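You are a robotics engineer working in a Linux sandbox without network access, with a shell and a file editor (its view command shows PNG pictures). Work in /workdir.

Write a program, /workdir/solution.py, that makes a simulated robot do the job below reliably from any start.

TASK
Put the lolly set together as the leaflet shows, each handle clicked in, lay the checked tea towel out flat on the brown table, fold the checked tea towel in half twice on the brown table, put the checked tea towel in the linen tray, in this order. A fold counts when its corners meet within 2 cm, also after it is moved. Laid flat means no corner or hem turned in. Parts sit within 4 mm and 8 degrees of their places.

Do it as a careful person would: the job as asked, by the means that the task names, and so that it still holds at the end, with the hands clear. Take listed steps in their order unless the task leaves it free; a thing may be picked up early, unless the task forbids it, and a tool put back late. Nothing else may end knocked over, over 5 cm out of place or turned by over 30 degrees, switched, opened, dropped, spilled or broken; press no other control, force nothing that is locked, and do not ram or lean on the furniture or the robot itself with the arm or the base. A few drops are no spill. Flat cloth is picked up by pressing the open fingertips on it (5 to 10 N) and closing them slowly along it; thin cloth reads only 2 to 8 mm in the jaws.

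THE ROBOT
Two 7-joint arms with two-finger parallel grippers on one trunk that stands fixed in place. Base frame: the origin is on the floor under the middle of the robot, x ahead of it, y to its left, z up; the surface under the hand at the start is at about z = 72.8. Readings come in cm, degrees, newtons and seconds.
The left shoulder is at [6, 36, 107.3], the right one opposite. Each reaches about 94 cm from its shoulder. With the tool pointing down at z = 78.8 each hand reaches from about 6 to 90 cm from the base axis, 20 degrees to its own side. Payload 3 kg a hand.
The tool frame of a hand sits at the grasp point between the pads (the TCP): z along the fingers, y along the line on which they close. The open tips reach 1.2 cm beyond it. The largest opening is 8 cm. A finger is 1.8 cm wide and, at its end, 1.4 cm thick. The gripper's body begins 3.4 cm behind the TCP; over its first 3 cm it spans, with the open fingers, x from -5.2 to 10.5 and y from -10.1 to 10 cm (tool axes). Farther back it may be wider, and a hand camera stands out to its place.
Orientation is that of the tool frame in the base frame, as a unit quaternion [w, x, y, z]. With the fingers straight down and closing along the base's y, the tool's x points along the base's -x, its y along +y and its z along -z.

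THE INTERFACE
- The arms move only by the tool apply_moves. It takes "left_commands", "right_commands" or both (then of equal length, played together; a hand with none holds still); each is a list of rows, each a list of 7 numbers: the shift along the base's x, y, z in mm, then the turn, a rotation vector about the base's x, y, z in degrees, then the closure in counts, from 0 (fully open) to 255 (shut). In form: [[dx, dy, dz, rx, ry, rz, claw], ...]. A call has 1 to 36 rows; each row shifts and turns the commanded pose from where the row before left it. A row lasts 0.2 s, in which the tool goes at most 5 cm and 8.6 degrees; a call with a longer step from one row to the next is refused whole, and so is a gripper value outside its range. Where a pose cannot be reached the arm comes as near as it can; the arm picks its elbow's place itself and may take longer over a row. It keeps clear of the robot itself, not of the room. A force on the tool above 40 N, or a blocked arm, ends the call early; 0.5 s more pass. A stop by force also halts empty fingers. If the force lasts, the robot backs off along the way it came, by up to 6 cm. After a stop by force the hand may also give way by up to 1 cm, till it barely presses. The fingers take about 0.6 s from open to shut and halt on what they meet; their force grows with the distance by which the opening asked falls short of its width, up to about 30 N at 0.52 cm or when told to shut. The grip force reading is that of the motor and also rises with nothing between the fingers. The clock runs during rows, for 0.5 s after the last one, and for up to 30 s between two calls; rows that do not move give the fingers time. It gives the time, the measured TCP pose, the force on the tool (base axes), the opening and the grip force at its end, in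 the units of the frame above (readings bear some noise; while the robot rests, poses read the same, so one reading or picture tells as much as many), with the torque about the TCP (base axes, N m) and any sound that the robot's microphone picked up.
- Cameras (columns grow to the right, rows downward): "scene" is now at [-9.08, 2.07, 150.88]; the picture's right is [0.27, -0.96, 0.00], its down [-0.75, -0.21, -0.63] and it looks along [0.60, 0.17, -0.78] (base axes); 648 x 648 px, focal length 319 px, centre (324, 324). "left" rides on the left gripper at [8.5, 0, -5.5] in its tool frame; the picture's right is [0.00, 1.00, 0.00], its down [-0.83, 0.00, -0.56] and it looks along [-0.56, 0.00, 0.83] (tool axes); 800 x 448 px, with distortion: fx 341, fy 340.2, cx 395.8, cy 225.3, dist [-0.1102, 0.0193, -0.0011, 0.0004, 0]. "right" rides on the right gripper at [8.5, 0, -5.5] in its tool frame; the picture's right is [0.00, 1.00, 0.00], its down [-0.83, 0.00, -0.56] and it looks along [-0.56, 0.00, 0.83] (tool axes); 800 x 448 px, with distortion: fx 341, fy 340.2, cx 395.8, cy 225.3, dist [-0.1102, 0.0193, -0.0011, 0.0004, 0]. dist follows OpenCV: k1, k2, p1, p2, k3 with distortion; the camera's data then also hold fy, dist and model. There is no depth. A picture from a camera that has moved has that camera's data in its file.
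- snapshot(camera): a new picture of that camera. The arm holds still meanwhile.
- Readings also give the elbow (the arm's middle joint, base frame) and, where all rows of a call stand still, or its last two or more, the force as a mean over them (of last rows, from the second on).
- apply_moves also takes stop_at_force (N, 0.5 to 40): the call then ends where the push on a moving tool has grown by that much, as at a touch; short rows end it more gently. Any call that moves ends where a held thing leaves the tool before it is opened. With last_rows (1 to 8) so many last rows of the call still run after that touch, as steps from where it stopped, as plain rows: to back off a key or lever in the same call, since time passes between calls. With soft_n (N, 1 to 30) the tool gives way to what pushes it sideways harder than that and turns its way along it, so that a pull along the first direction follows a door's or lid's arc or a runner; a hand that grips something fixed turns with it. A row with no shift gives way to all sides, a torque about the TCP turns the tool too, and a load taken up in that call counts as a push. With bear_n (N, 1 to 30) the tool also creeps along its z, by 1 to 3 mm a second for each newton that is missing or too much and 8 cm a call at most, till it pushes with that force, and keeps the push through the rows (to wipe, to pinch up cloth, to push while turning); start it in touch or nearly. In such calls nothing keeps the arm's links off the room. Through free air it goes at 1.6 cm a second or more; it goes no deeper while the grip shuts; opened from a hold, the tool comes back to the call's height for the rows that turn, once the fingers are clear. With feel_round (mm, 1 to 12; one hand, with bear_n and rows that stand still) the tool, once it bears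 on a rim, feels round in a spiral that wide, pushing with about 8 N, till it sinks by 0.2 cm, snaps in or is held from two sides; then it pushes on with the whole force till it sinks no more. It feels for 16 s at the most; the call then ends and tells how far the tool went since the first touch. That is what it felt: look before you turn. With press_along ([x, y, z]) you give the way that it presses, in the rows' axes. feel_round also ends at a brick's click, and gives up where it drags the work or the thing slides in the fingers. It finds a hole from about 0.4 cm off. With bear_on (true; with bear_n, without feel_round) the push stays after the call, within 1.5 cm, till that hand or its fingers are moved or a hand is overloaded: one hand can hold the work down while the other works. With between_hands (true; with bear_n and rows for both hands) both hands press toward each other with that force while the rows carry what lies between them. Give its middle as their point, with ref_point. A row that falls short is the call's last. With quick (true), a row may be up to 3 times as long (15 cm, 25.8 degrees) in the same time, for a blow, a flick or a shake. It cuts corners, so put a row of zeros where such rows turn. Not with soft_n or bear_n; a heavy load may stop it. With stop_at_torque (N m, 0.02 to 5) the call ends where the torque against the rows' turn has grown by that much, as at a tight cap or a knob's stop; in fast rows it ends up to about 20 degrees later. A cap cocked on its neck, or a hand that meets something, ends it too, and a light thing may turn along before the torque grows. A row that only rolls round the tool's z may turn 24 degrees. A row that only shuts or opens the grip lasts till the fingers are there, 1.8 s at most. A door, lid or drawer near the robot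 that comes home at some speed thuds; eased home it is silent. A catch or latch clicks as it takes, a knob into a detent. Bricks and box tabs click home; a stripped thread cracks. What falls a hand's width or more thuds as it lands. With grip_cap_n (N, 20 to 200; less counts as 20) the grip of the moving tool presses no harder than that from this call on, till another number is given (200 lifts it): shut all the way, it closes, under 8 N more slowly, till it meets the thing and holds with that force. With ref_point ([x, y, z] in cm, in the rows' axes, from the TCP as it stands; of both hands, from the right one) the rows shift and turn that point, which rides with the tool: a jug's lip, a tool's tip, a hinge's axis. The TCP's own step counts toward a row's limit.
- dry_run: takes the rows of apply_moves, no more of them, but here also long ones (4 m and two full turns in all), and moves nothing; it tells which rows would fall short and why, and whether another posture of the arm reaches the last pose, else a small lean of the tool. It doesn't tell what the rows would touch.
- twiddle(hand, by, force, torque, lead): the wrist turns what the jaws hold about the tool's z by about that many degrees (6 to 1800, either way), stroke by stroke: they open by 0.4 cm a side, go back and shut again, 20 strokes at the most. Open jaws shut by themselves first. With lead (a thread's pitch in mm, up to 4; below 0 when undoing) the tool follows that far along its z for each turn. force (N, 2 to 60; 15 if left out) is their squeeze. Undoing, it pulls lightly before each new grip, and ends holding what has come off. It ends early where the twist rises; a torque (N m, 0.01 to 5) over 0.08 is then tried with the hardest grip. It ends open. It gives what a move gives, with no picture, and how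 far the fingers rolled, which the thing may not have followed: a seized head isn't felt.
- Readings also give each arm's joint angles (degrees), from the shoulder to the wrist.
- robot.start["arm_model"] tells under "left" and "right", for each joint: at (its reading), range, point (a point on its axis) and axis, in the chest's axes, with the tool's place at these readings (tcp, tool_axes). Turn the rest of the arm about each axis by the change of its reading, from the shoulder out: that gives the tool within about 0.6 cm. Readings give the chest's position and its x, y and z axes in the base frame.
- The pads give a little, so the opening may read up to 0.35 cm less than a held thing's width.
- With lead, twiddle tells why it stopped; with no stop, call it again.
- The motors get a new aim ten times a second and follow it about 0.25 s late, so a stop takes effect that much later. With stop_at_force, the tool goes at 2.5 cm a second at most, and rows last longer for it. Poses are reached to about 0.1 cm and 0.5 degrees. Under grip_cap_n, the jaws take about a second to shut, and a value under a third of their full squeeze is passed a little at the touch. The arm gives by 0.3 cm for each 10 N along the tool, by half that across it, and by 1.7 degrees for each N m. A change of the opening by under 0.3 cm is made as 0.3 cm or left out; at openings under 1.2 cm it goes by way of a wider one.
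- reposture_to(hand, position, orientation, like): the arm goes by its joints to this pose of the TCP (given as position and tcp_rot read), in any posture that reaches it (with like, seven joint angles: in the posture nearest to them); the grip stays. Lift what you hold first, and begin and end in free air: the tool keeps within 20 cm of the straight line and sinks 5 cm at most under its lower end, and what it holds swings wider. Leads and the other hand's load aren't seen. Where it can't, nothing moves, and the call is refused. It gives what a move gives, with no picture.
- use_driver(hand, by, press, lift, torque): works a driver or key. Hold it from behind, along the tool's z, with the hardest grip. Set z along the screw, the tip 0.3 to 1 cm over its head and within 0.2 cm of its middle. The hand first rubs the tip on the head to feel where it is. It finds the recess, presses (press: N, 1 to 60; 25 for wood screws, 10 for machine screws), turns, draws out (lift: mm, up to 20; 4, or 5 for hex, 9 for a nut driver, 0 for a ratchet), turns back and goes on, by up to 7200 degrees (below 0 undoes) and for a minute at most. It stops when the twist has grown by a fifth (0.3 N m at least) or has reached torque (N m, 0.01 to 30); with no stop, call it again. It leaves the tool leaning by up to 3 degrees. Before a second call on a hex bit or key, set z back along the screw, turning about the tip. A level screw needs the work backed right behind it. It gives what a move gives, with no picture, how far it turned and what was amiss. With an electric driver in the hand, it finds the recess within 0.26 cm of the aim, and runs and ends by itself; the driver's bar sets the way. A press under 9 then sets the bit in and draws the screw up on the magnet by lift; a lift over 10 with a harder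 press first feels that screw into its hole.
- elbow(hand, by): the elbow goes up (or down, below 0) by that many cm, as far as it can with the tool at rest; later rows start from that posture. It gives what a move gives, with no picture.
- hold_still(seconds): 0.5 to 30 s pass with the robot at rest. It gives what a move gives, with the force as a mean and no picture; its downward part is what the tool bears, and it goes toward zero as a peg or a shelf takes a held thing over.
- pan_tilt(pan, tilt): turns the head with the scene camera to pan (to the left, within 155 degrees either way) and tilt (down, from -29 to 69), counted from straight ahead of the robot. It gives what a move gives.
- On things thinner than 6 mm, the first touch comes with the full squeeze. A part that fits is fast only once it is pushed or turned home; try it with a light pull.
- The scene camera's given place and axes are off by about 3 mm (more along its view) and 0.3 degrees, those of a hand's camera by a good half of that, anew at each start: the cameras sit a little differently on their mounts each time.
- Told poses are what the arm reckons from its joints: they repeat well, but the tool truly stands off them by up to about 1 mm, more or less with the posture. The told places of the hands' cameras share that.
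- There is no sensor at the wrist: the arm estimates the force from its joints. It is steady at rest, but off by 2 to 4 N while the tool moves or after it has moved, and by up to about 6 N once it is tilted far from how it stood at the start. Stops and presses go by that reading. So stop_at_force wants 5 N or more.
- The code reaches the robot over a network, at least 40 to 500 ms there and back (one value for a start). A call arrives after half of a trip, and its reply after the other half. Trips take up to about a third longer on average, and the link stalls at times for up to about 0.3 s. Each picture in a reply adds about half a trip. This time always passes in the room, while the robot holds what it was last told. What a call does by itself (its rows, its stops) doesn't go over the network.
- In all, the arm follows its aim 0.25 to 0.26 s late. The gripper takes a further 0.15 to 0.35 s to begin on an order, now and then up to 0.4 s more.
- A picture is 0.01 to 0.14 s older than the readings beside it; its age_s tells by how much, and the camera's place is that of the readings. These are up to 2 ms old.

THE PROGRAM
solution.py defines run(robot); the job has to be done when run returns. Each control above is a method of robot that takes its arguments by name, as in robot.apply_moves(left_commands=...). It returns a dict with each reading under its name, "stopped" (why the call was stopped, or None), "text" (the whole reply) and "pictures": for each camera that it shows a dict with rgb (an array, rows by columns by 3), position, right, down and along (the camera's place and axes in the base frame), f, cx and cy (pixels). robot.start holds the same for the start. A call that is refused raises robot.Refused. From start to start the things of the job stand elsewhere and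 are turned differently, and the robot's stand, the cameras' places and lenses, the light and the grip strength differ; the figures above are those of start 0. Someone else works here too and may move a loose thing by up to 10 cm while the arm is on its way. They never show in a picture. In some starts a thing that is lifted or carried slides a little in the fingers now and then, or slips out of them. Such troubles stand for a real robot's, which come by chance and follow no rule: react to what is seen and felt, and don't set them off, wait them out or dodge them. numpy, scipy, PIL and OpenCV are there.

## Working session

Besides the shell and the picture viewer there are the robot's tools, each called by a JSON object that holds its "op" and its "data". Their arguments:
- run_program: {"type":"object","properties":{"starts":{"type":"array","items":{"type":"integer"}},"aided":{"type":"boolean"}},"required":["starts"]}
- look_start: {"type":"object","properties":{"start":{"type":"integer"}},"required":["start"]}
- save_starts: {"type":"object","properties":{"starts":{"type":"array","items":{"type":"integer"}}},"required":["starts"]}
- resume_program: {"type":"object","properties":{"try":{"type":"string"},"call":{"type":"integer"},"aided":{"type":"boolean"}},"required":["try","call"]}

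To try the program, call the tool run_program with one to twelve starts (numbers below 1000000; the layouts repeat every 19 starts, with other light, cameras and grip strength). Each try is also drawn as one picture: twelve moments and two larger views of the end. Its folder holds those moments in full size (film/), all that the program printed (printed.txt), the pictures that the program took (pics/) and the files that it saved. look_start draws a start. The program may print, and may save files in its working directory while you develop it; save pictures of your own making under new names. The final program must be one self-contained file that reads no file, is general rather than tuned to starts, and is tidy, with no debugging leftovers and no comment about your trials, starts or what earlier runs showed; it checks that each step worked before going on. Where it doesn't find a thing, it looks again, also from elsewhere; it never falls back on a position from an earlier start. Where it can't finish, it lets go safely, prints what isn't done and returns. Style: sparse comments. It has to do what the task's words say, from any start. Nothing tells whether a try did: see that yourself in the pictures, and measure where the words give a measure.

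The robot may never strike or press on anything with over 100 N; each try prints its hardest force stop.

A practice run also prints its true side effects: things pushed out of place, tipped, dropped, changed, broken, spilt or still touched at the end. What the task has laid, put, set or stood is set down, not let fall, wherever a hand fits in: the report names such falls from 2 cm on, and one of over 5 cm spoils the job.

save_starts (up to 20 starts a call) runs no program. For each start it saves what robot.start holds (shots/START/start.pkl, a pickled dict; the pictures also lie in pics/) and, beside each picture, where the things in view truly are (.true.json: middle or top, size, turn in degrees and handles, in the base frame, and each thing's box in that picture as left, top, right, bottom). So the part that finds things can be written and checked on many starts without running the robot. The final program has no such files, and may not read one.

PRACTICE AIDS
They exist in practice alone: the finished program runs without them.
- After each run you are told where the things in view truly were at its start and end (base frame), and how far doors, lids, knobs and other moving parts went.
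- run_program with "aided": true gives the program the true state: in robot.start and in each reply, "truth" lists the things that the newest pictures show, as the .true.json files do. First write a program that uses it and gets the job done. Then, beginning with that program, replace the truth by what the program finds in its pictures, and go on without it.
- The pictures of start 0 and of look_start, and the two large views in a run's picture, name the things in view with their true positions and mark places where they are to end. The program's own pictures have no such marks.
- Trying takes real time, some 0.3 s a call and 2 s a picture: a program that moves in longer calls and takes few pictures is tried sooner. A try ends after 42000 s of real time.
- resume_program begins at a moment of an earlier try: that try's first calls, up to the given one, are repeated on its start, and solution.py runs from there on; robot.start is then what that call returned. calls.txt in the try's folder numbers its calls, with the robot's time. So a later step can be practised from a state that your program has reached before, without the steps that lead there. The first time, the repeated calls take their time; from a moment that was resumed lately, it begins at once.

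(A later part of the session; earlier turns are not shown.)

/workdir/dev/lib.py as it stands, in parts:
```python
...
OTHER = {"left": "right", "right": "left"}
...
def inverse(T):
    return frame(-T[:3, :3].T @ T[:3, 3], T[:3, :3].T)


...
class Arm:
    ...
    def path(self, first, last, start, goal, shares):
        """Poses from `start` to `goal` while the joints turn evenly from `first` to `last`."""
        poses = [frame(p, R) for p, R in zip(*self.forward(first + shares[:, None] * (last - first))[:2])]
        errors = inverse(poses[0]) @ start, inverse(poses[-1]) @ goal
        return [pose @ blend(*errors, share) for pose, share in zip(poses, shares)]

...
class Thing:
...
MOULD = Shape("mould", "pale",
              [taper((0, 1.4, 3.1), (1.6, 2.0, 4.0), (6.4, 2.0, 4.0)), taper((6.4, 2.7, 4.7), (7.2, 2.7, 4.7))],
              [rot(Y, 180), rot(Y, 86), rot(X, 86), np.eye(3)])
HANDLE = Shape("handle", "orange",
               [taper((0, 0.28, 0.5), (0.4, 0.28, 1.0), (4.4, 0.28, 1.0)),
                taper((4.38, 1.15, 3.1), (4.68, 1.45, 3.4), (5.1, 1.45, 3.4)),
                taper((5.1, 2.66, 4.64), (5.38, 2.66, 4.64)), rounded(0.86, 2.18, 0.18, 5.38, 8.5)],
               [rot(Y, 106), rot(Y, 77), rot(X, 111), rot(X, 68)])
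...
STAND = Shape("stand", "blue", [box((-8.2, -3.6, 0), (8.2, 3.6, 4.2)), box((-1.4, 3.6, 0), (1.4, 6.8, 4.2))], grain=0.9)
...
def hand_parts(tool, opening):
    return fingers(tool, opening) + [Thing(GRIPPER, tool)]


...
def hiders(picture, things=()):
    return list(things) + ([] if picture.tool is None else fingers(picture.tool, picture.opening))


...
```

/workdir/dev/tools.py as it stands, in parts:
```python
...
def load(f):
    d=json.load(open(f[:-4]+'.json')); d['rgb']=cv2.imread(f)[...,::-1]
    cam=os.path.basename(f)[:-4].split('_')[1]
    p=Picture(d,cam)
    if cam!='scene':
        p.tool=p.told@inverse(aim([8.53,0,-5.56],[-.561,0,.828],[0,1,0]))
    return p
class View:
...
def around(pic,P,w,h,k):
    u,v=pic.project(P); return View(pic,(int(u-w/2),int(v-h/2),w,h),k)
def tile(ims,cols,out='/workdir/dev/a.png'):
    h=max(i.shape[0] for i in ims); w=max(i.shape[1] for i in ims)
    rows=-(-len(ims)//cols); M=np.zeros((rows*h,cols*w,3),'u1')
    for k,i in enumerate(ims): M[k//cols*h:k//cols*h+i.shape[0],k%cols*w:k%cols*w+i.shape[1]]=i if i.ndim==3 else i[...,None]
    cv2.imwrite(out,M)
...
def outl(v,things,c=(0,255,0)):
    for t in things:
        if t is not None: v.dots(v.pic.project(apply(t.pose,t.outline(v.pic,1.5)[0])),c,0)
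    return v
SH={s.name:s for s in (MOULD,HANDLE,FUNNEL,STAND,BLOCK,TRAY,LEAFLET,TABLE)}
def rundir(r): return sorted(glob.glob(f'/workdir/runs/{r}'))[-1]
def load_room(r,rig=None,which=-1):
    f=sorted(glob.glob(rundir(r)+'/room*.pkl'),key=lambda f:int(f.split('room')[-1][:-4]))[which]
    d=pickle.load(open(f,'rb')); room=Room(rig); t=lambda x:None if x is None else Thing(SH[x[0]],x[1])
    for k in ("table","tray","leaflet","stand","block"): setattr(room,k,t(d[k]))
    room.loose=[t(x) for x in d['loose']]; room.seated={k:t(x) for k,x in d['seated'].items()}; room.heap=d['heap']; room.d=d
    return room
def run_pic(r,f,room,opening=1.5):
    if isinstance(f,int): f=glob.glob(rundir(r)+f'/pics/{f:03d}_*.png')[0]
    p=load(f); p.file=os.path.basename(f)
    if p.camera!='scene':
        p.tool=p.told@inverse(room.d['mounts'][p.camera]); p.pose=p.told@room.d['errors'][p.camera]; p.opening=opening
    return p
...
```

{"op": "run_program", "data": {"starts": [1,3,4,5,7,9,10,12,13,14,16,18], "aided": true}}

```text
start 1: the program crashed; ended at 980 s after 525 calls; force stops 0; side effects: lm mould2 on the floor; picture: runs/025_start1/film.png
truly, at the start (base frame, cm): 
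truly, at the end (base frame, cm): lolly stand middle [57.8, -32.3, 75.3], turned -88.0 degrees; filling funnel middle [48.7, -12.3, 75.9], turned -131.0 degrees; lolly mould middle [56.0, -26.8, 77.6], turned 93.0 degrees; lolly mould middle [56.2, -32.3, 77.6], turned 92.0 degrees; lolly mould middle [15.6, -83.4, 1.3], turned 172.0 degrees; lolly handle middle [74.4, -18.7, 74.8], turned -48.0 degrees; lolly handle middle [49.3, -52.4, 74.8], turned -148.0 degrees; lolly handle middle [71.1, -55.9, 74.8], turned 65.0 degrees; checked tea towel middle [68.7, 8.8, 75.3], its own corners [[60.9, 4.7, 73.3], [66.8, -3.8, 73.8], [80.1, 20.0, 73.3], [65.5, 13.4, 79.0]], 24% lying open; brown table top [77.3, -0.9, 73.2], turned -99.0 degrees; tray top [71.5, 45.5, 73.8], turned -81.0 degrees; drying block middle [68.0, -38.4, 74.7], turned -99.0 degrees
Lolly set: a move was stopped: stopped in row 5 (right hand): the held thing left the tool; the commanded pose is now the measured one; looking again.
Lolly set: no mould is within reach; looking again.
Lolly set: no mould is within reach; looking again.
Lolly set: no mould is within reach; looking again.
Lolly set: no mould is within reach; looking again.
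Lolly set: no mould is within reach; looking again.
Lolly set: no mould is within reach; looking again.
Lolly set: no mould is within reach; looking again.
Lolly set: no mould is within reach; looking again.
Lolly set: no mould is within reach; looking again.
Lolly set: no mould is within reach; looking again.
Lolly set: no mould is within reach; looking again.
Lolly set: no mould is within reach; looking again.
Lolly set: no mould is within reach; looking again.
Traceback (most recent call last):
  File "solution.py", line 1858, in run
    Assembly(room).run()
    ~~~~~~~~~~~~~~~~~~^^
  File "solution.py", line 1284, in run
    raise Failure("the lolly set is not complete")
<run_path>.Failure: the lolly set is not complete

start 3: the program ran to its end; ended at 716 s after 413 calls; force stops 0; side effects: none; picture: runs/025_start3/film.png
truly, at the start (base frame, cm): lolly stand middle [63.0, -27.6, 74.4], turned -85.0 degrees; filling funnel middle [51.0, -14.8, 75.0], turned -75.0 degrees; lolly mould middle [49.4, -27.3, 75.9], turned -84.0 degrees; lolly mould middle [51.5, -33.3, 75.9], turned -75.0 degrees; lolly mould middle [51.5, -40.9, 75.9], turned -77.0 degrees; lolly handle middle [61.5, -1.7, 73.9], turned 158.0 degrees; lolly handle middle [60.4, -46.4, 73.9], turned 132.0 degrees; lolly handle middle [71.0, -12.3, 73.9], turned -178.0 degrees; checked tea towel middle [54.2, 15.1, 74.5], its own corners [[47.0, 10.7, 73.2], [54.8, 3.4, 72.3], [64.9, 24.6, 72.3], [46.8, 21.0, 74.9]], 21% lying open; brown table top [71.8, 11.7, 72.3], turned -79.0 degrees; tray top [53.4, 56.0, 72.9], turned -96.0 degrees; drying block middle [75.9, -26.7, 73.8], turned -79.0 degrees
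truly, at the end (base frame, cm): lolly stand middle [61.9, -19.8, 74.4], turned -99.0 degrees; filling funnel middle [65.7, -20.4, 76.6], turned 63.0 degrees; lolly mould middle [60.4, -19.5, 76.7], turned 81.0 degrees; lolly mould middle [61.2, -14.0, 76.7], turned -99.0 degrees; lolly mould middle [59.5, -25.0, 76.7], turned -99.0 degrees; lolly handle middle [61.2, -14.0, 79.6], turned 81.0 degrees; lolly handle middle [59.5, -25.0, 79.6], turned 81.0 degrees; lolly handle middle [60.5, -18.9, 79.6], turned 81.0 degrees; checked tea towel middle [54.2, 15.1, 74.5], its own corners [[47.0, 10.7, 73.2], [54.8, 3.4, 72.3], [64.9, 24.6, 72.3], [46.8, 21.0, 74.9]], 21% lying open; brown table top [71.8, 11.7, 72.3], turned -79.0 degrees; tray top [53.4, 56.0, 72.9], turned -96.0 degrees
Lolly set: the mould has slid too far in the right hand; looking again.
Lolly set: the stand is not where it was; looking again.

start 4: the program crashed; ended at 861 s after 466 calls; force stops 0; side effects: none; picture: runs/025_start4/film.png
truly, at the start (base frame, cm): 
truly, at the end (base frame, cm): lolly stand middle [59.8, -16.1, 74.3], turned 141.0 degrees; filling funnel middle [39.2, -11.9, 74.9], turned -113.0 degrees; lolly mould middle [60.8, -14.9, 76.6], turned -39.0 degrees; lolly mould middle [56.4, -11.3, 76.6], turned -39.0 degrees; lolly mould middle [65.1, -18.4, 76.6], turned 141.0 degrees; lolly handle middle [60.8, -14.9, 79.5], turned -39.0 degrees; lolly handle middle [65.1, -18.4, 79.5], turned -39.0 degrees; lolly handle middle [56.4, -11.3, 79.5], turned -39.0 degrees; checked tea towel middle [59.9, 13.0, 74.6], its own corners [[50.8, 12.4, 72.3], [53.6, 1.1, 72.7], [72.4, 14.6, 72.3], [57.8, 23.9, 72.3]], 25% lying open; brown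 table top [72.4, -1.0, 72.2], turned -103.0 degrees; tray top [69.7, 38.3, 72.8], turned -91.0 degrees
Lolly set: a handle has to be put down where there is more room; looking again.
Lolly set: the place of a funnel is out of reach; looking again.
Lolly set: the place of a funnel is out of reach; looking again.
Lolly set: the place of a funnel is out of reach; looking again.
Lolly set: the place of a funnel is out of reach; looking again.
Lolly set: the place of a funnel is out of reach; looking again.
Lolly set: the place of a funnel is out of reach; looking again.
Lolly set: the place of a funnel is out of reach; looking again.
Lolly set: the place of a funnel is out of reach; looking again.
Lolly set: the place of a funnel is out of reach; looking again.
Lolly set: the place of a funnel is out of reach; looking again.
Lolly set: the place of a funnel is out of reach; looking again.
Lolly set: the place of a funnel is out of reach; looking again.
Lolly set: the place of a funnel is out of reach; looking again.
Traceback (most recent call last):
  File "solution.py", line 1858, in run
    Assembly(room).run()
    ~~~~~~~~~~~~~~~~~~^^
  File "solution.py", line 1284, in run
    raise Failure("the lolly set is not complete")
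<run_path>.Failure: the lolly set is not complete

start 5: the program ran to its end; ended at 948 s after 603 calls; force stops 0; side effects: none; picture: runs/025_start5/film.png
truly, at the start (base frame, cm): lolly stand middle [60.4, -19.5, 74.7], turned 81.0 degrees; filling funnel middle [35.9, -26.0, 75.3], turned -92.0 degrees; lolly mould middle [47.7, -21.2, 76.2], turned -92.0 degrees; lolly mould middle [43.5, -29.9, 76.2], turned -131.0 degrees; lolly mould middle [38.1, -48.9, 76.2], turned -92.0 degrees; lolly handle middle [42.8, -33.3, 74.2], turned -168.0 degrees; lolly handle middle [67.0, -39.0, 74.2], turned 25.0 degrees; lolly handle middle [59.2, -55.9, 74.2], turned 117.0 degrees; checked tea towel middle [52.1, 3.1, 74.8], its own corners [[42.5, 1.3, 72.7], [48.6, -10.2, 73.3], [64.3, 8.8, 72.7], [51.7, 16.6, 72.9]], 25% lying open; brown table top [66.9, -2.7, 72.6], turned -101.0 degrees; tray top [69.3, 44.1, 73.2], turned -117.0 degrees; drying block middle [56.3, -39.9, 74.1], turned -101.0 degrees; linen tray middle [69.3, 44.1, 74.4], turned -117.0 degrees; lolly set leaflet middle [83.8, -39.8, 85.9], turned -99.0 degrees
truly, at the end (base frame, cm): lolly stand middle [60.2, -19.6, 74.7], turned 82.0 degrees; filling funnel middle [56.5, -19.0, 76.9], turned -161.0 degrees; lolly mould middle [61.1, -25.3, 77.0], turned 82.0 degrees; lolly mould middle [61.8, -19.7, 77.0], turned 82.0 degrees; lolly mould middle [62.6, -14.2, 77.0], turned 82.0 degrees; lolly handle middle [61.8, -19.7, 80.0], turned 82.0 degrees; lolly handle middle [62.6, -14.2, 80.0], turned 82.0 degrees; lolly handle middle [61.1, -25.3, 80.0], turned 82.0 degrees; checked tea towel middle [52.1, 3.1, 74.8], its own corners [[42.5, 1.3, 72.7],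 [48.6, -10.2, 73.3], [64.3, 8.8, 72.7], [51.7, 16.6, 72.9]], 25% lying open; brown table top [66.9, -2.7, 72.6], turned -101.0 degrees; tray top [69.3, 44.1, 73.2], turned -117.0 degrees
Lolly set: a handle has to be put down where there is more room; looking again.
Lolly set: a handle has to be put down where there is more room; looking again.
Lolly set: the funnel does not go into its place; looking again.
Lolly set: the funnel does not go into its place; looking again.
Lolly set: the funnel does not go into its place; looking again.
Lolly set: the funnel does not go into its place; looking again.

start 7: the program ran to its end; ended at 574 s after 357 calls; force stops 0; side effects: none; picture: runs/025_start7/film.png
truly, at the start (base frame, cm): 
truly, at the end (base frame, cm): lolly stand middle [52.5, -58.8, 75.0], turned -100.0 degrees; filling funnel middle [56.2, -59.5, 77.2], turned -103.0 degrees; lolly mould middle [50.0, -64.1, 77.3], turned 80.0 degrees; lolly mould middle [51.9, -53.1, 77.3], turned 80.0 degrees; lolly mould middle [50.9, -58.6, 77.3], turned -100.0 degrees; lolly handle middle [50.0, -64.1, 80.2], turned -100.0 degrees; lolly handle middle [51.9, -53.1, 80.2], turned -100.0 degrees; lolly handle middle [50.9, -58.6, 80.2], turned -100.0 degrees; checked tea towel middle [64.7, -12.5, 75.2], its own corners [[55.8, -14.0, 73.0], [62.1, -25.0, 73.0], [76.2, -5.1, 73.0], [60.7, -7.2, 75.8]], 21% lying open; brown table top [75.5, -14.9, 72.9], turned -100.0 degrees; tray top [71.6, 30.5, 73.5], turned -99.0 degrees
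Lolly set: a handle has to be put down where there is more room; looking again.

start 9: the program ran to its end; ended at 860 s after 448 calls; force stops 0; side effects: none; picture: runs/025_start9/film.png
truly, at the start (base frame, cm): 
truly, at the end (base frame, cm): lolly stand middle [45.8, -50.3, 74.3], turned 74.0 degrees; filling funnel middle [42.1, -49.3, 76.5], turned -144.0 degrees; lolly mould middle [45.8, -56.2, 76.6], turned -106.0 degrees; lolly mould middle [48.8, -45.4, 76.6], turned 75.0 degrees; lolly mould middle [47.3, -50.8, 76.6], turned 75.0 degrees; lolly handle middle [45.8, -56.2, 79.5], turned -106.0 degrees; lolly handle middle [47.3, -50.8, 79.5], turned 75.0 degrees; lolly handle middle [48.8, -45.4, 79.5], turned 74.0 degrees; checked tea towel middle [49.4, -1.7, 74.2], its own corners [[42.4, -7.8, 72.3], [50.8, -15.8, 72.7], [56.2, 8.1, 72.3], [41.6, 16.8, 72.3]], 29% lying open; brown table top [62.2, -4.8, 72.2], turned -91.0 degrees; tray top [58.7, 39.1, 72.8], turned -96.0 degrees
Lolly set: the mould has slid too far in the right hand; looking again.
Lolly set: a handle has to be put down where there is more room; looking again.
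Lolly set: the funnel does not go into its place; looking again.

start 10: the program crashed; ended at 1010 s after 531 calls; force stops 0; side effects: lm mould1 on the floor; picture: runs/025_start10/film.png
truly, at the start (base frame, cm): 
truly, at the end (base frame, cm): lolly stand middle [78.2, -24.4, 75.0], turned 172.0 degrees; filling funnel middle [45.5, 7.9, 75.6], turned -58.0 degrees; lolly mould middle [78.4, -22.8, 77.3], turned 172.0 degrees; lolly mould middle [84.0, -23.6, 77.3], turned 172.0 degrees; lolly handle middle [79.1, -8.2, 74.8], turned 4.0 degrees; lolly handle middle [56.1, -3.7, 74.5], turned -161.0 degrees; lolly handle middle [82.0, 4.9, 74.5], turned 57.0 degrees; checked tea towel middle [51.7, 35.8, 75.2], its own corners [[43.2, 31.5, 73.0], [58.3, 26.2, 73.0], [59.0, 45.0, 73.0], [44.9, 45.8, 73.3]], 23% lying open; brown table top [69.4, 30.0, 72.9], turned -75.0 degrees; tray top [51.7, 74.7, 73.5], turned -60.0 degrees; drying block middle [70.1, -2.6, 74.4], turned -65.0 degrees
Lolly set: a move was stopped: stopped in row 4 (right hand): the held thing left the tool; the commanded pose is now the measured one; looking again.
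Lolly set: a move was stopped: stopped in row 17 (left hand): the held thing left the tool; the commanded pose is now the measured one; looking again.
Lolly set: no mould is within reach; looking again.
Lolly set: no mould is within reach; looking again.
Lolly set: no mould is within reach; looking again.
Lolly set: no mould is within reach; looking again.
Lolly set: no mould is within reach; looking again.
Lolly set: no mould is within reach; looking again.
Lolly set: no mould is within reach; looking again.
Lolly set: no mould is within reach; looking again.
Lolly set: no mould is within reach; looking again.
Lolly set: no mould is within reach; looking again.
Lolly set: no mould is within reach; looking again.
Lolly set: no mould is within reach; looking again.
Traceback (most recent call last):
  File "solution.py", line 1858, in run
    Assembly(room).run()
    ~~~~~~~~~~~~~~~~~~^^
  File "solution.py", line 1284, in run
    raise Failure("the lolly set is not complete")
<run_path>.Failure: the lolly set is not complete

start 12: the program ran to its end; ended at 665 s after 354 calls; force stops 0; side effects: none; picture: runs/025_start12/film.png
truly, at the start (base frame, cm): lolly stand middle [54.6, -48.9, 75.2], turned -92.0 degrees; filling funnel middle [46.9, -25.6, 75.8], turned -81.0 degrees; lolly mould middle [54.1, -29.7, 76.7], turned -94.0 degrees; lolly mould middle [42.5, -43.4, 76.7], turned -106.0 degrees; lolly mould middle [40.8, -54.7, 76.7], turned -67.0 degrees; lolly handle middle [49.8, -66.2, 74.7], turned 57.0 degrees; lolly handle middle [68.7, -27.7, 74.7], turned 33.0 degrees; lolly handle middle [71.2, -66.3, 74.7], turned -37.0 degrees; checked tea towel middle [65.9, -8.3, 75.2], its own corners [[58.9, -14.6, 73.2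], [69.7, -19.7, 76.4], [72.1, 2.3, 73.2], [63.0, -4.1, 77.9]], 24% lying open; brown table top [78.6, -14.6, 73.1], turned -102.0 degrees; tray top [74.7, 31.3, 73.7], turned -121.0 degrees; drying block middle [67.5, -51.6, 74.6], turned -102.0 degrees; lolly set leaflet middle [93.2, -49.8, 86.3], turned -103.0 degrees
truly, at the end (base frame, cm): lolly stand middle [55.0, -48.9, 75.2], turned -92.0 degrees; filling funnel middle [58.8, -49.0, 77.4], turned 44.0 degrees; lolly mould middle [53.6, -43.2, 77.5], turned 88.0 degrees; lolly mould middle [53.2, -54.5, 77.5], turned -92.0 degrees; lolly mould middle [53.4, -48.9, 77.5], turned -92.0 degrees; lolly handle middle [53.4, -48.9, 80.4], turned -92.0 degrees; lolly handle middle [53.6, -43.2, 80.4], turned -92.0 degrees; lolly handle middle [53.2, -54.5, 80.4], turned -92.0 degrees; checked tea towel middle [65.1, -5.5, 75.3], its own corners [[58.9, -14.6, 73.2], [72.1, -11.6, 74.2], [72.1, 2.5, 73.2], [60.9, -0.2, 76.4]], 23% lying open; brown table top [78.6, -14.6, 73.1], turned -102.0 degrees; tray top [74.7, 31.3, 73.7], turned -121.0 degrees
Lolly set: a handle has to be put down where there is more room; looking again.

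start 13: the program ran to its end; ended at 533 s after 323 calls; force stops 0; side effects: none; picture: runs/025_start13/film.png
truly, at the start (base frame, cm): lolly stand middle [63.2, -24.7, 75.1], turned -84.0 degrees; filling funnel middle [46.2, -9.8, 75.7], turned -95.0 degrees; lolly mould middle [55.9, -9.8, 76.6], turned -90.0 degrees; lolly mould middle [51.9, -18.6, 76.6], turned -96.0 degrees; lolly mould middle [50.9, -37.4, 76.6], turned -78.0 degrees; lolly handle middle [54.1, 0.1, 74.6], turned 65.0 degrees; lolly handle middle [62.6, -42.0, 74.6], turned 114.0 degrees; lolly handle middle [68.7, -7.9, 74.6], turned 146.0 degrees; checked tea towel middle [65.1, 17.1, 75.1], its own corners [[56.9, 12.7, 73.1], [64.3, 4.2, 74.3], [75.3, 28.1, 73.1], [60.7, 28.8, 73.2]], 25% lying open; brown table top [74.2, 15.3, 73.0], turned -84.0 degrees; tray top [60.6, 60.0, 73.6], turned -95.0 degrees; drying block middle [75.0, -23.3, 74.5], turned -84.0 degrees; lolly set leaflet middle [95.6, -16.6, 86.2], turned -72.0 degrees
truly, at the end (base frame, cm): lolly stand middle [63.2, -24.7, 75.1], turned -85.0 degrees; filling funnel middle [66.9, -24.3, 77.3], turned 99.0 degrees; lolly mould middle [61.1, -19.2, 77.4], turned 95.0 degrees; lolly mould middle [61.6, -24.8, 77.4], turned -85.0 degrees; lolly mould middle [62.0, -30.4, 77.4], turned -85.0 degrees; lolly handle middle [61.1, -19.2, 80.3], turned 96.0 degrees; lolly handle middle [62.0, -30.4, 80.3], turned -84.0 degrees; lolly handle middle [61.6, -24.8, 80.3], turned 95.0 degrees; checked tea towel middle [65.1, 17.1, 75.1], its own corners [[56.9, 12.7, 73.1], [64.3, 4.2, 74.3], [75.3, 28.1, 73.1], [60.7, 28.8, 73.2]], 25% lying open; brown table top [74.2, 15.3, 73.0], turned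 -84.0 degrees; tray top [60.6, 60.0, 73.6], turned -95.0 degrees

start 14: the program ran to its end; ended at 678 s after 436 calls; force stops 0; side effects: none; picture: runs/025_start14/film.png
truly, at the start (base frame, cm): lolly stand middle [58.5, -27.6, 74.7], turned -8.0 degrees; filling funnel middle [40.2, -34.3, 75.3], turned -103.0 degrees; lolly mould middle [39.8, -43.5, 76.2], turned -91.0 degrees; lolly mould middle [40.8, -50.5, 76.2], turned -103.0 degrees; lolly mould middle [39.1, -59.0, 76.2], turned -77.0 degrees; lolly handle middle [49.8, -37.2, 74.2], turned 17.0 degrees; lolly handle middle [48.4, -57.4, 74.2], turned 69.0 degrees; lolly handle middle [63.2, -71.5, 74.2], turned -68.0 degrees; checked tea towel middle [69.2, -8.4, 74.7], its own corners [[61.9, -11.6, 72.7], [72.9, -20.6, 73.9], [77.8, 1.1, 72.8], [65.4, -0.4, 77.3]], 22% lying open; brown table top [75.1, -16.3, 72.6], turned -101.0 degrees; tray top [73.9, 26.3, 73.2], turned -111.0 degrees; drying block middle [64.2, -53.3, 74.1], turned -101.0 degrees
truly, at the end (base frame, cm): lolly stand middle [58.6, -27.5, 74.7], turned -9.0 degrees; filling funnel middle [59.1, -23.8, 76.9], turned 28.0 degrees; lolly mould middle [63.9, -29.9, 77.0], turned -9.0 degrees; lolly mould middle [58.3, -29.0, 77.0], turned 171.0 degrees; lolly mould middle [52.8, -28.2, 77.0], turned -9.0 degrees; lolly handle middle [63.9, -29.9, 79.9], turned -9.0 degrees; lolly handle middle [52.8, -28.2, 79.9], turned -8.0 degrees; lolly handle middle [58.3, -29.0, 79.9], turned -9.0 degrees; checked tea towel middle [69.2, -8.4, 74.7], its own corners [[61.9, -11.6, 72.7], [72.9, -20.6, 73.9], [77.8, 1.1, 72.8], [65.4, -0.4, 77.3]], 22% lying open; brown table top [75.1, -16.3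, 72.6], turned -101.0 degrees; tray top [73.9, 26.3, 73.2], turned -111.0 degrees
Lolly set: the mould does not go into its place; looking again.
Lolly set: a handle has to be put down where there is more room; looking again.
Lolly set: a handle has to be put down where there is more room; looking again.

start 16: the program crashed; ended at 1580 s after 834 calls; force stops 1, the hardest at 40 N; side effects: none; picture: runs/025_start16/film.png
truly, at the start (base frame, cm): 
truly, at the end (base frame, cm): 
Lolly set: the mould does not go into its place; looking again.
Lolly set: the mould is not to be seen in the left hand; looking again.
Lolly set: a handle is not where it was; looking again.
Lolly set: a hand did not get to its goal; looking again.
Lolly set: the handle does not go into its place; looking again.
Lolly set: a handle has to be put down where there is more room; looking again.
Lolly set: the handle does not go into its place; looking again.
Lolly set: a move was stopped: stopped in row 3 (right hand): the held thing left the tool; the commanded pose is now the measured one; looking again.
Lolly set: the handle does not go into its place; looking again.
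Lolly set: the handle does not go into its place; looking again.
Lolly set: the handle does not go into its place; looking again.
Lolly set: the handle does not go into its place; looking again.
Lolly set: the handle does not go into its place; looking again.
Lolly set: a move was stopped: stopped in row 5 (right hand): the held thing left the tool; the commanded pose is now the measured one; looking again.
Traceback (most recent call last):
  File "solution.py", line 1858, in run
    Assembly(room).run()
    ~~~~~~~~~~~~~~~~~~^^
  File "solution.py", line 1284, in run
    raise Failure("the lolly set is not complete")
<run_path>.Failure: the lolly set is not complete

start 18: the program ran to its end; ended at 845 s after 437 calls; force stops 0; side effects: none; picture: runs/025_start18/film.png
truly, at the start (base frame, cm): 
truly, at the end (base frame, cm): lolly stand middle [55.3, -29.1, 75.2], turned -11.0 degrees; filling funnel middle [56.1, -25.3, 77.4], turned -49.0 degrees; lolly mould middle [49.5, -29.5, 77.5], turned -11.0 degrees; lolly mould middle [60.5, -31.8, 77.5], turned -12.0 degrees; lolly mould middle [55.1, -30.7, 77.5], turned -12.0 degrees; lolly handle middle [60.5, -31.8, 80.4], turned -13.0 degrees; lolly handle middle [55.1, -30.7, 80.4], turned -12.0 degrees; lolly handle middle [49.5, -29.5, 80.4], turned -12.0 degrees; checked tea towel middle [64.8, -5.7, 75.3], its own corners [[57.5, -12.4, 73.2], [69.0, -20.4, 74.2], [70.6, 5.3, 73.2], [58.0, 10.7, 75.0]], 26% lying open; brown table top [71.2, -17.7, 73.1], turned -101.0 degrees; tray top [66.6, 22.2, 73.7], turned -96.0 degrees
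Lolly set: a handle has to be put down where there is more room; looking again.
Lolly set: a handle has to be put down where there is more room; looking again.
Lolly set: the funnel does not go into its place; looking again.
```

```bash
cd /workdir/runs && for s in 1 10 16; do echo "== $s"; grep -v -E "meet|pick look" 025_start$s/log.txt | grep -B7 "left the tool" | cut -c1-150; done; echo; grep -c reposture 025_*/log.txt | tr '\n' ' '
```

```text
== 1
[103 168s 199r]   watch right 0.97 [ 0.11 -0.   -0.14] [ 0.01 -0.93  0.16] [0 0 0]
[103 168s 199r]   stand 0.93 [0.01 0.02 0.  ] 0.03
[105 172s 202r]   in [0.01 0.   0.4 ] [ 0.1 -1.2 -0.5] None
[106 174s 204r]   home [-0.02  0.04  0.02] [-1.6  0.3 -0.1] stopped in row 6 (right hand): the force
[108 177s 208r] fill 2 cost 0.65
[108 177s 208r]   pick right [ 41.59 -41.12  76.58] [0.   0.08 1.71] [ 0.   -0.26  0.97] 2.0
[115 190s 217r]   closed right 1.94 2.0 [ 0.  -0.1 -0.2]
[116 192s 219r] TROUBLE a move was stopped: stopped in row 5 (right hand): the held thing left the tool; the commanded pose is now the measured one
== 10
[62 107s 134r]   watch right 0.98 [ 0.02  0.01 -0.02] [-0.05 -0.06 -0.32] [0 0 0]
[62 107s 134r]   stand 0.93 [-0.   -0.04  0.  ] 0.0
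[64 111s 137r]   in [-0.02  0.01  0.43] [-0.9 -1.7 -0.2] None
[65 113s 140r]   home [0.09 0.02 0.05] [ 1.5 -0.1 -0.3] stopped in row 10 (right hand): the forc
[67 116s 143r] fill 1 cost 0.45
[67 116s 143r]   pick right [ 61.68 -10.93  76.71] [0.  0.  1.7] [0. 0. 1.] 2.0
[74 128s 151r]   closed right 1.96 2.0 [ 0.  -1.1 -0.8]
[75 129s 152r] TROUBLE a move was stopped: stopped in row 4 (right hand): the held thing left the tool; the commanded pose is now the measured one
[90 148s 168r] stock [0] s[ 78.2 -24.5]0 b[70.  -2.6]0 f[45.6  8.1]180 h[56.  -3.7]106 h[79.  -8.1]68 h[81.9  4.7]106 m[ 58.1 -17.9]86 m[ 50.3 -11.5]1
[90 148s 169r] fill 1 cost 0.45
[90 148s 169r]   pick right [ 50.26 -11.48  76.68] [0.  0.  1.7] [0. 0. 1.] 2.0
[97 162s 178r]   closed right 1.96 2.0 [ 0.7 -2.  -1.9]
[103 170s 189r]   watch right 0.84 [ 0.23 -0.    0.02] [-0.59  1.46  0.38] [0 0 0]
[106 176s 194r]   closed left 2.0 2.0 [-0.3  1.8 -0.2]
[110 184s 202r] TROUBLE a move was stopped: stopped in row 17 (left hand): the held thing left the tool; the commanded pose is now the measured one
== 16
[486 938s 969r]   in [ 0.09 -0.01  4.88] [ 1.1  0.2 -1.2] stopped in row 4 (right hand): the force on the tool changed by as much as was asked; the co
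[486 938s 969r] TROUBLE the handle does not go into its place
[493 955s 988r]   put down right [ 42.31 -42.02  76.05] [ 42.3  -42.05  77.19] [ 0.01  0.66 -0.75]
[505 973s 1001r] stock [4, 3, 2, 1, 0] s[ 55.  -24.1]0 b[ 65.3 -34.6]0 f[ 42.  -14.7]180 h[ 42.2 -40.3]68 72.21
[505 973s 1001r] fill 5 cost 0.15
[505 973s 1001r]   pick right [ 42.2  -40.27  73.41] [0.   0.59 7.02] [-0.   -0.97  0.26] 0.9
[512 988s 1010r]   closed right 0.89 0.9 [ 0.4  0.5 -1.4]
[514 991s 1014r] TROUBLE a move was stopped: stopped in row 3 (right hand): the held thing left the tool; the commanded pose is now the measured one
--
[800 1517s 1508r]   in [0.   0.09 5.12] [-0.5  2.   0.1] stopped in row 3 (right hand): the force on the tool changed by as much as was asked; the com
[800 1517s 1508r] TROUBLE the handle does not go into its place
[807 1534s 1524r]   put down right [ 42.28 -41.74  75.83] [ 42.3  -41.68  77.21] [ 0.03  0.64 -0.77]
[820 1553s 1537r] stock [4, 3, 2, 1, 0] s[ 55.  -24.1]0 b[ 65.3 -34.6]0 f[ 42.  -14.7]180 h[ 42.3 -40.4]68 72.21
[820 1553s 1537r] fill 5 cost 0.14
[820 1553s 1537r]   pick right [ 42.29 -40.39  73.41] [0.  0.6 7.1] [-0. -1.  0.] 0.9
[827 1568s 1546r]   closed right 0.89 0.9 [-1.6  1.2 -0.9]
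[828 1570s 1547r] TROUBLE a move was stopped: stopped in row 5 (right hand): the held thing left the tool; the commanded pose is now the measured one

025_start1/log.txt:3 025_start10/log.txt:4 025_start12/log.txt:8 025_start13/log.txt:3 025_start14/log.txt:11 025_start16/log.txt:15 025_start18/log.txt:9 025_start3/log.txt:7 025_start4/log.txt:6 025_start5/log.txt:7 025_start7/log.txt:13 025_start9/log.txt:15 
```

```bash
cd /workdir/runs && sed -n '114,117p' 025_start1/calls.txt | cut -c1-600; sed -n '107,111p' 025_start10/calls.txt | cut -c1-400; grep meet 025_start10/log.txt | sed -n 3,4p | cut -c1-300; grep -h reposture 025_start{7,9}/log.txt | cut -c1-150 | head -20
```

```text
114 188.5 s apply_moves
115 190.0 s apply_moves
116 191.6 s apply_moves
117 192.8 s hold_still
107 177.3 s apply_moves
108 178.7 s apply_moves
109 180.0 s apply_moves
110 184.4 s apply_moves
111 185.6 s hold_still
[98 164s 180r]   meet right 0.5 [63.53 13.46 92.45] [0.  1.3 4.5] [-0. -1.  0.] {'left': array([  7.84,  22.15,   2.21, 119.86,  69.98,  45.21,  39.77]), 'right': array([  35.47,   39.87,    5.07,   92.47,   68.41,   27.4 , -113.15])}
[109 180s 198r]   meet left 0.33 [64.44 18.55 87.43] [0.  0.  7.2] [ 0.  0. -1.] {'left': array([   9.42,   20.62,    2.07,  120.17,   69.64,   44.75, -137.69]), 'right': array([34.94, 37.24,  4.65, 94.94, 68.59, 28.31, 66.56])}
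[46 78s 92r]   reposture left [ 29.69   2.94 -32.74  -0.59  10.11   8.83  -3.6 ] [0.05 0.48]
[47 80s 94r]   reposture right [-54.32  16.78  60.67   4.78 -44.97 -18.19  25.84] [0.06 0.17]
[158 243s 266r]   reposture right [  1.04  -1.04   4.84   1.    36.61  -0.62 -32.63] [0.08 0.39]
[170 259s 283r]   reposture right [-58.22  29.05  68.33   5.98 -60.17 -30.9   30.97] [0.08 0.47]
[182 276s 304r]   reposture right [ 39.09   0.63 -39.1   -0.13   2.37   0.02  -1.72] [0.08 0.28]
[202 313s 342r]   reposture right [ -4.78   5.02   1.76  -6.33 -40.94   4.88  35.  ] [0.05 0.33]
[214 329s 359r]   reposture right [-58.23  29.14  68.23   5.88 -61.16 -30.59  31.52] [0.05 0.21]
[226 346s 379r]   reposture right [ 46.06   1.38 -46.     0.05   5.81   0.11  -4.31] [0.08 0.43]
[271 419s 449r]   reposture right [ -5.44   5.44   2.57  -6.19 -39.52   5.18  33.33] [0.07 0.4 ]
[283 435s 467r]   reposture right [-58.46  29.36  68.53   6.08 -61.49 -31.01  31.4 ] [0.09 0.44]
[295 453s 488r]   reposture right [ 51.25   4.31 -51.4   -0.56  12.24   1.07  -9.3 ] [0.09 0.54]
[325 531s 601r]   reposture right [-34.26   5.9   39.07   1.5  -15.41 -12.62   4.95] [0.08 0.52]
[347 562s 636r]   reposture right [ 41.15  -2.84 -38.1   -0.33  -7.56   1.89   6.26] [0.06 0.14]
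[4 7s 6r]   reposture left [ 31.73  -4.91 -23.38  -0.41 -23.83   1.47  19.88] [0.09 0.25]
[36 75s 90r]   reposture right [-28.38   9.37  40.71   3.42 -37.34 -14.78  15.19] [0.08 0.32]
[81 155s 169r]   reposture right [-45.34  15.84  53.29   4.82 -56.57 -16.3   32.86] [0.04 0.17]
[94 178s 193r]   reposture right [ 31.03  -2.33 -30.1   -0.12 -10.89   0.65   8.19] [0.05 0.27]
[125 232s 250r]   reposture left [ 28.36   2.94 -31.75  -0.98  10.18   9.24  -3.64] [0.07 0.12]
[126 234s 252r]   reposture right [-43.11  13.68  50.69   4.78 -49.17 -15.74  27.71] [0.07 0.3 ]
[168 308s 325r]   reposture right [-32.31   6.73  38.28   2.91 -29.24 -12.04  15.1 ] [0.06 0.18]
```

```bash
cd /workdir/runs && for s in 3 5 9 14 16 18; do echo "== $s"; grep -v -E "meet|pick look|reposture|travel" 025_start$s/log.txt | grep -m3 -B5 -E "TROUBLE.*(does not go|slid|to be seen|goal)" | cut -c1-110 | sed 's/ [0-9]*s [0-9]*r\]//'; done
```

```text
== 3
[65   home [ 0.05 -0.02 -0.03] [0.8 2.  0.3] stopped in row 7 (right hand): the force
[67 fill 1 cost 0.45
[67   pick right [ 49.34 -27.31  75.87] [0.  0.  1.7] [0. 0. 1.] 2.0
[74   closed right 1.96 2.0 [ 0.  -0.2 -0.8]
[80   watch right 0.67 [ 0.42  0.03 -0.28] [ -0.75 -10.22  -1.02] [0 0 0]
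[80 TROUBLE the mould has slid too far in the right hand
== 5
[356   watch right 0.92 [-0.21 -0.03  0.3 ] [2.29 4.58 0.41] [0 0 0]
[356   stand 1.0 [ 0.07 -0.01  0.  ] 0.1
[358   watch right 0.92 [0.04 0.01 0.03] [ 0.17 -1.29  0.18] [0 0 0]
[358   stand 1.0 [ 0.   -0.02  0.  ] 0.06
[360   in [0.04 0.08 2.35] [ 0.5 -0.6  0.4] stopped in row 3 (right hand): the force on the tool ch
[360 TROUBLE the funnel does not go into its place
--
[414   watch right 0.9 [ 0.18 -0.02 -0.02] [-0.53 -2.91  1.41] [0 0 0]
[414   stand 1.0 [ 0.02 -0.16  0.  ] 0.2
[416   watch right 0.81 [-0.08  0.01  0.08] [ 0.09 -1.49 -1.04] [0 0 0]
[416   stand 1.0 [ 0.03 -0.03  0.  ] 0.04
[418   in [ 0.01 -0.02  2.32] [ 0.1 -0.7  1.8] stopped in row 3 (right hand): the force on the tool
[418 TROUBLE the funnel does not go into its place
--
[472   watch right 0.86 [ 0.12 -0.03 -0.01] [ 0.02 -2.79  0.61] [0 0 0]
[472   stand 1.0 [ 0.02 -0.13  0.  ] 0.25
[474   watch right 0.83 [-0.08  0.01  0.07] [ 0.03 -1.08 -1.08] [0 0 0]
[474   stand 1.0 [-0.03  0.01  0.  ] 0.01
[476   in [0.03 0.06 2.33] [ 0.5 -1.8  1.7] stopped in row 3 (right hand): the force on the tool ch
[476 TROUBLE the funnel does not go into its place
== 9
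[27 stock [] s[ 45.6 -50.3]0 b[ 58.2 -43.3]0 f[ 33.3 -17.6]180 h[ 64.3 -47.6]106 h[ 44.  -21.5]106 h[
[27 fill 0 cost 0.65
[27   pick right [ 41.1  -33.44  75.73] [-0.   -0.08  1.71] [0.   0.26 0.97] 2.0
[34   closed right 1.93 2.0 [-2.2 -1.9  1.3]
[41   watch right 0.39 [ 2.59  0.25 -1.87] [  5.67 -12.71  -3.08] [ -0.7  -0.5 -18. ]
[41 TROUBLE the mould has slid too far in the right hand
--
[372   watch right 0.77 [-0.25  0.04  0.4 ] [ 0.85 -0.63  0.21] [0 0 0]
[372   stand 1.0 [ 0.14 -0.04  0.  ] 0.08
[374   watch right 0.83 [ 0.02  0.01 -0.01] [ 0.06 -0.11 -0.05] [0 0 0]
[374   stand 1.0 [-0.06  0.    0.  ] 0.22
[376   in [-0.03 -0.05  2.3 ] [-1.  -0.7  0.5] stopped in row 3 (right hand): the force on the tool
[376 TROUBLE the funnel does not go into its place
== 14
[101   watch right 0.76 [ 0.16  0.04 -0.09] [-0.09  0.01 -1.56] [0 0 0]
[101   stand 0.92 [-0.07  0.1   0.  ] 0.35
[103   watch right 0.73 [-0.04  0.08  0.  ] [ 0.38  0.26 -1.52] [0 0 0]
[103   stand 0.85 [ 0.02 -0.01  0.  ] 0.21
[105   in [-0.07 -0.02  1.95] [-0.5 -2.5  1.9] stopped in row 6 (right hand): the force on the tool
[105 TROUBLE the mould does not go into its place
== 16
[59   watch right 0.72 [0.32 0.19 0.26] [ 10.99 -18.05   2.81] [  0   0 -18]
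[59   stand 0.86 [0.03 0.04 0.  ] 0.12
[61   watch right 0.87 [1.13 0.04 0.24] [  0.66 -11.8   -1.01] [0.  0.7 0. ]
[61   stand 0.97 [-0.07  0.01  0.  ] 0.19
[63   in [0.03 0.01 3.36] [-0.3  1.  -1.7] stopped in row 3 (right hand): the force on the tool cha
[63 TROUBLE the mould does not go into its place
--
[163 fill 2 cost 0.88
[163   pick right [ 38.62 -47.81  72.63] [-0.3  0.   6.8] [1. 0. 0.] 4.7
[170   closed right 4.74 4.7 [1.  0.3 1. ]
[176   watch right 0.38 [ 0.18 -0.19 -0.23] [1.61 0.56 3.88] [ -0.7  -0.5 -18. ]
[179   closed left 2.0 2.0 [ 0.5  0.5 -0.8]
[187 TROUBLE the mould is not to be seen in the left hand
--
right_elbow: [21.09, -32.38, 136.1]
right joints allow a turn about the tool's z of: [320.0, -40.0]
chest position: [-0.03, 0.01, 107.31]
chest axes: [[1.0, 0.0, 0.0], [0.0, 1.0, 0.0], [0.0, 0.0, 1.0]]
head pan, tilt: [0.0, 45.0]
[308 TROUBLE a hand did not get to its goal
== 18
[360   watch right 0.82 [0.07 0.   0.04] [ 0.08 -1.67 -0.22] [0 0 0]
[360   stand 1.0 [-0.01 -0.13  0.  ] 0.22
[362   watch right 0.72 [-0.14 -0.01  0.09] [ 0.19 -1.1   0.72] [0 0 0]
[362   stand 0.91 [ 0.04 -0.01  0.  ] 0.25
[364   in [0.08 0.07 2.32] [-0.8  0.7  4. ] stopped in row 4 (right hand): the force on the tool ch
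[364 TROUBLE the funnel does not go into its place
```

```bash
cd /workdir/dev && cat >> tools.py <<'E'
def notes(r,kind=None):
    f=open(rundir(r)+'/notes.pkl','rb'); out=[]
    try:
        while 1: out.append(pickle.load(f))
    except EOFError: pass
    fs=sorted(glob.glob(rundir(r)+'/pics/*.png'),key=lambda f:int(os.path.basename(f).split('_')[0]))
    fs=[f for f in fs if not os.path.basename(f).startswith('000')]
    for n in out: n['files']=fs[n['pic']-n.get('n',1):n['pic']]; n['run']=r
    return [n for n in out if kind in (None,n['kind'])]
def watch_views(n,room):
    things=[Thing(SH[a],b) for a,b in n['things']]; views=[]
    for f in n['files']:
        p=run_pic(n['run'],f,room); p.opening=n['openings'][p.camera]; o=OTHER[p.camera]
        views.append((p,hiders(p,things)+hand_parts(n['poses'][o],n['openings'][o])))
    return views
E
cat > w1.py <<'E'
from tools import *
ims=[]
for a in sys.argv[1:]:
    st,c=a.split(':'); r=f'*_start{st}' if '_' not in st else st; room=load_room(r); n=[n for n in notes(r,'watch') if n['call']==int(c)][0]
    for p,o in watch_views(n,room):
        part=Thing(SH[n['shape']],n['poses'][n['hand']]@inverse(n['hold']))
        v=outl(around(p,part.middle,190,230,2),[part]+[t for t in o if t.shape is STAND]); cv2.putText(v.im,a,(3,15),0,.5,(0,255,255)); ims.append(v.im)
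tile(ims,min(len(ims),4))
E
python3 w1.py 5:356 5:358 18:362 14:103 16:59 16:61 16:484 16:482
```

```text
(no output)
```

View /workdir/dev/a.png

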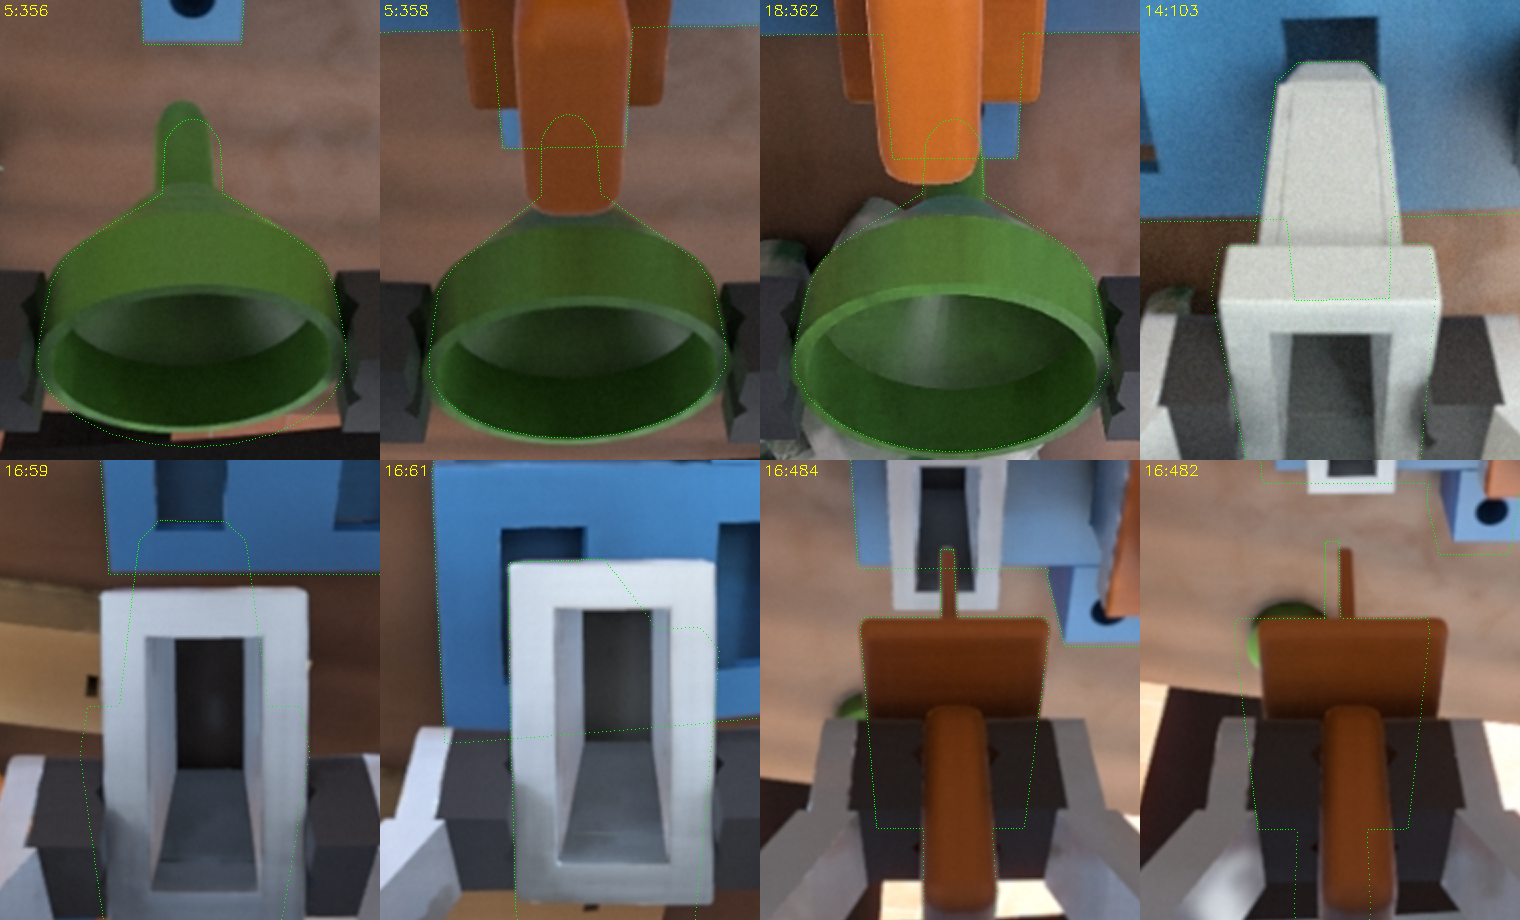

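```bash
cd /workdir/dev && cat > w2.py <<'E'
from tools import *
r='025_start16'; room=load_room(r); ims=[]
ns=notes(r,'watch')
n=[n for n in ns if n['call']==484][0]; p,o=watch_views(n,room)[0]
ims.append(outl(View(p,(200,0,400,330),1.3),[t for t in o if t.shape in (STAND,MOULD,HANDLE)]).im)
fs=sorted(glob.glob(rundir(r)+'/pics/*.png'),key=lambda f:int(os.path.basename(f).split('_')[0])); k=fs.index(n['files'][0])
for f in fs[k+1:k+4:2]:
    p=run_pic(r,f,room); ims.append(outl(around(p,room.stand.middle+2*Z,173,143,3),[room.stand]+list(room.seated.values())).im)
tile(ims,3)
E
python3 w2.py; grep -v -E "meet|pick look|reposture|travel" ../runs/025_start16/log.txt | grep -E "^\[" | grep -E "  in |home|TROUBLE|stock" | cut -c1-110 | sed 's/ [0-9]*s [0-9]*r\]//; s/stopped in.*//' | head -36
```

```text
[25 stock [] s[ 54.9 -23.9]0 b[ 65.3 -34.6]0 f[ 42.  -14.7]180 h[ 54.9 -50.9]106 h[ 70.4 -42.1]106 h[
[63   in [0.03 0.01 3.36] [-0.3  1.  -1.7] 
[63 TROUBLE the mould does not go into its place
[82 stock [] s[ 54.9 -23.9]0 b[ 65.4 -34.6]0 f[ 42.  -14.7]180 h[ 54.9 -50.9]106 h[ 72.5 -13.3]106 
[120   in [-0.02 -0.06  0.35] [ 0.   1.1 -1.1] None
[121   home [-0.   -0.05 -0.2 ] [0.3 0.5 1.3] 
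[160   in [-0.05  0.04  0.42] [-0.2 -0.2  0.8] None
[161   home [ 0.02  0.05 -0.21] [0.  0.9 0.1] 
[187 TROUBLE the mould is not to be seen in the left hand
[206 stock [1, 0] s[ 54.9 -24.2]0 b[ 65.3 -34.6]0 f[ 42.  -14.7]180 h[ 54.8 -50.9]106 h[ 72.5 -13.2
[245   in [-0.01  0.    0.38] [-1.3  0.4  0.5] None
[246   home [ 0.08 -0.01 -0.14] [-0.8  1.4  0.2] 
[253 TROUBLE a handle is not where it was
[267 stock [2, 1, 0] s[ 55.  -24.1]0 b[ 65.3 -34.6]0 f[ 42.  -14.7]180 h[ 54.9 -50.9]106 h[ 72.5 -1
[305   in [-0.01  0.06  0.41] [-0.6  0.  -0.9] None
[306   home [ 0.35  0.09 -0.43] [-4.8 -2.8 30.7] heard: snap
[308 TROUBLE a hand did not get to its goal
[322 stock [3, 2, 1, 0] s[ 55.  -24.1]0 b[ 65.3 -34.6]0 f[ 42.  -14.7]180 h[ 72.5 -13.2]106 h[ 70.4
[360   in [0.01 0.11 5.  ] [-0.1  0.1  2.4] 
[360 TROUBLE the handle does not go into its place
[379 stock [3, 2, 1, 0] s[ 55.  -24.2]0 b[ 65.3 -34.6]0 f[ 42.  -14.7]180 h[ 70.4 -42.1]106 h[ 40.2
[417   in [-0.02  0.05  0.44] [ 1.5 -0.3 -0.6] None
[418   home [ 0.28  0.07 -0.31] [ 0.4 -0.6  1.5] heard: snap | 
[428 TROUBLE a handle has to be put down where there is more room
[447 stock [4, 3, 2, 1, 0] s[ 55.1 -24.1]0 b[ 65.3 -34.6]0 f[ 42.  -14.7]180 h[ 40.3 -40.8]106 72.2
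[486   in [ 0.09 -0.01  4.88] [ 1.1  0.2 -1.2] 
[486 TROUBLE the handle does not go into its place
[505 stock [4, 3, 2, 1, 0] s[ 55.  -24.1]0 b[ 65.3 -34.6]0 f[ 42.  -14.7]180 h[ 42.2 -40.3]68 72.2
[514 TROUBLE a move was stopped: 
[529 stock [4, 3, 2, 1, 0] s[ 55.  -24.2]0 b[ 65.3 -34.6]0 f[ 42.  -14.7]180 h[ 44.1 -40.7]111 72
[568   in [0.13 0.09 5.03] [0.8 1.8 1.2] 
[568 TROUBLE the handle does not go into its place
[589 stock [4, 3, 2, 1, 0] s[ 55.1 -24.2]0 b[ 65.3 -34.6]0 f[ 42.  -14.7]180 h[ 41.6 -39.4]68 72.
[627   in [0.08 0.01 5.14] [ 0.5  2.3 -0.2] 
[627 TROUBLE the handle does not go into its place
[646 stock [4, 3, 2, 1, 0] s[ 55.1 -24.1]0 b[ 65.3 -34.6]0 f[ 42.  -14.7]180 h[ 42.2 -40. ]68 72.
```

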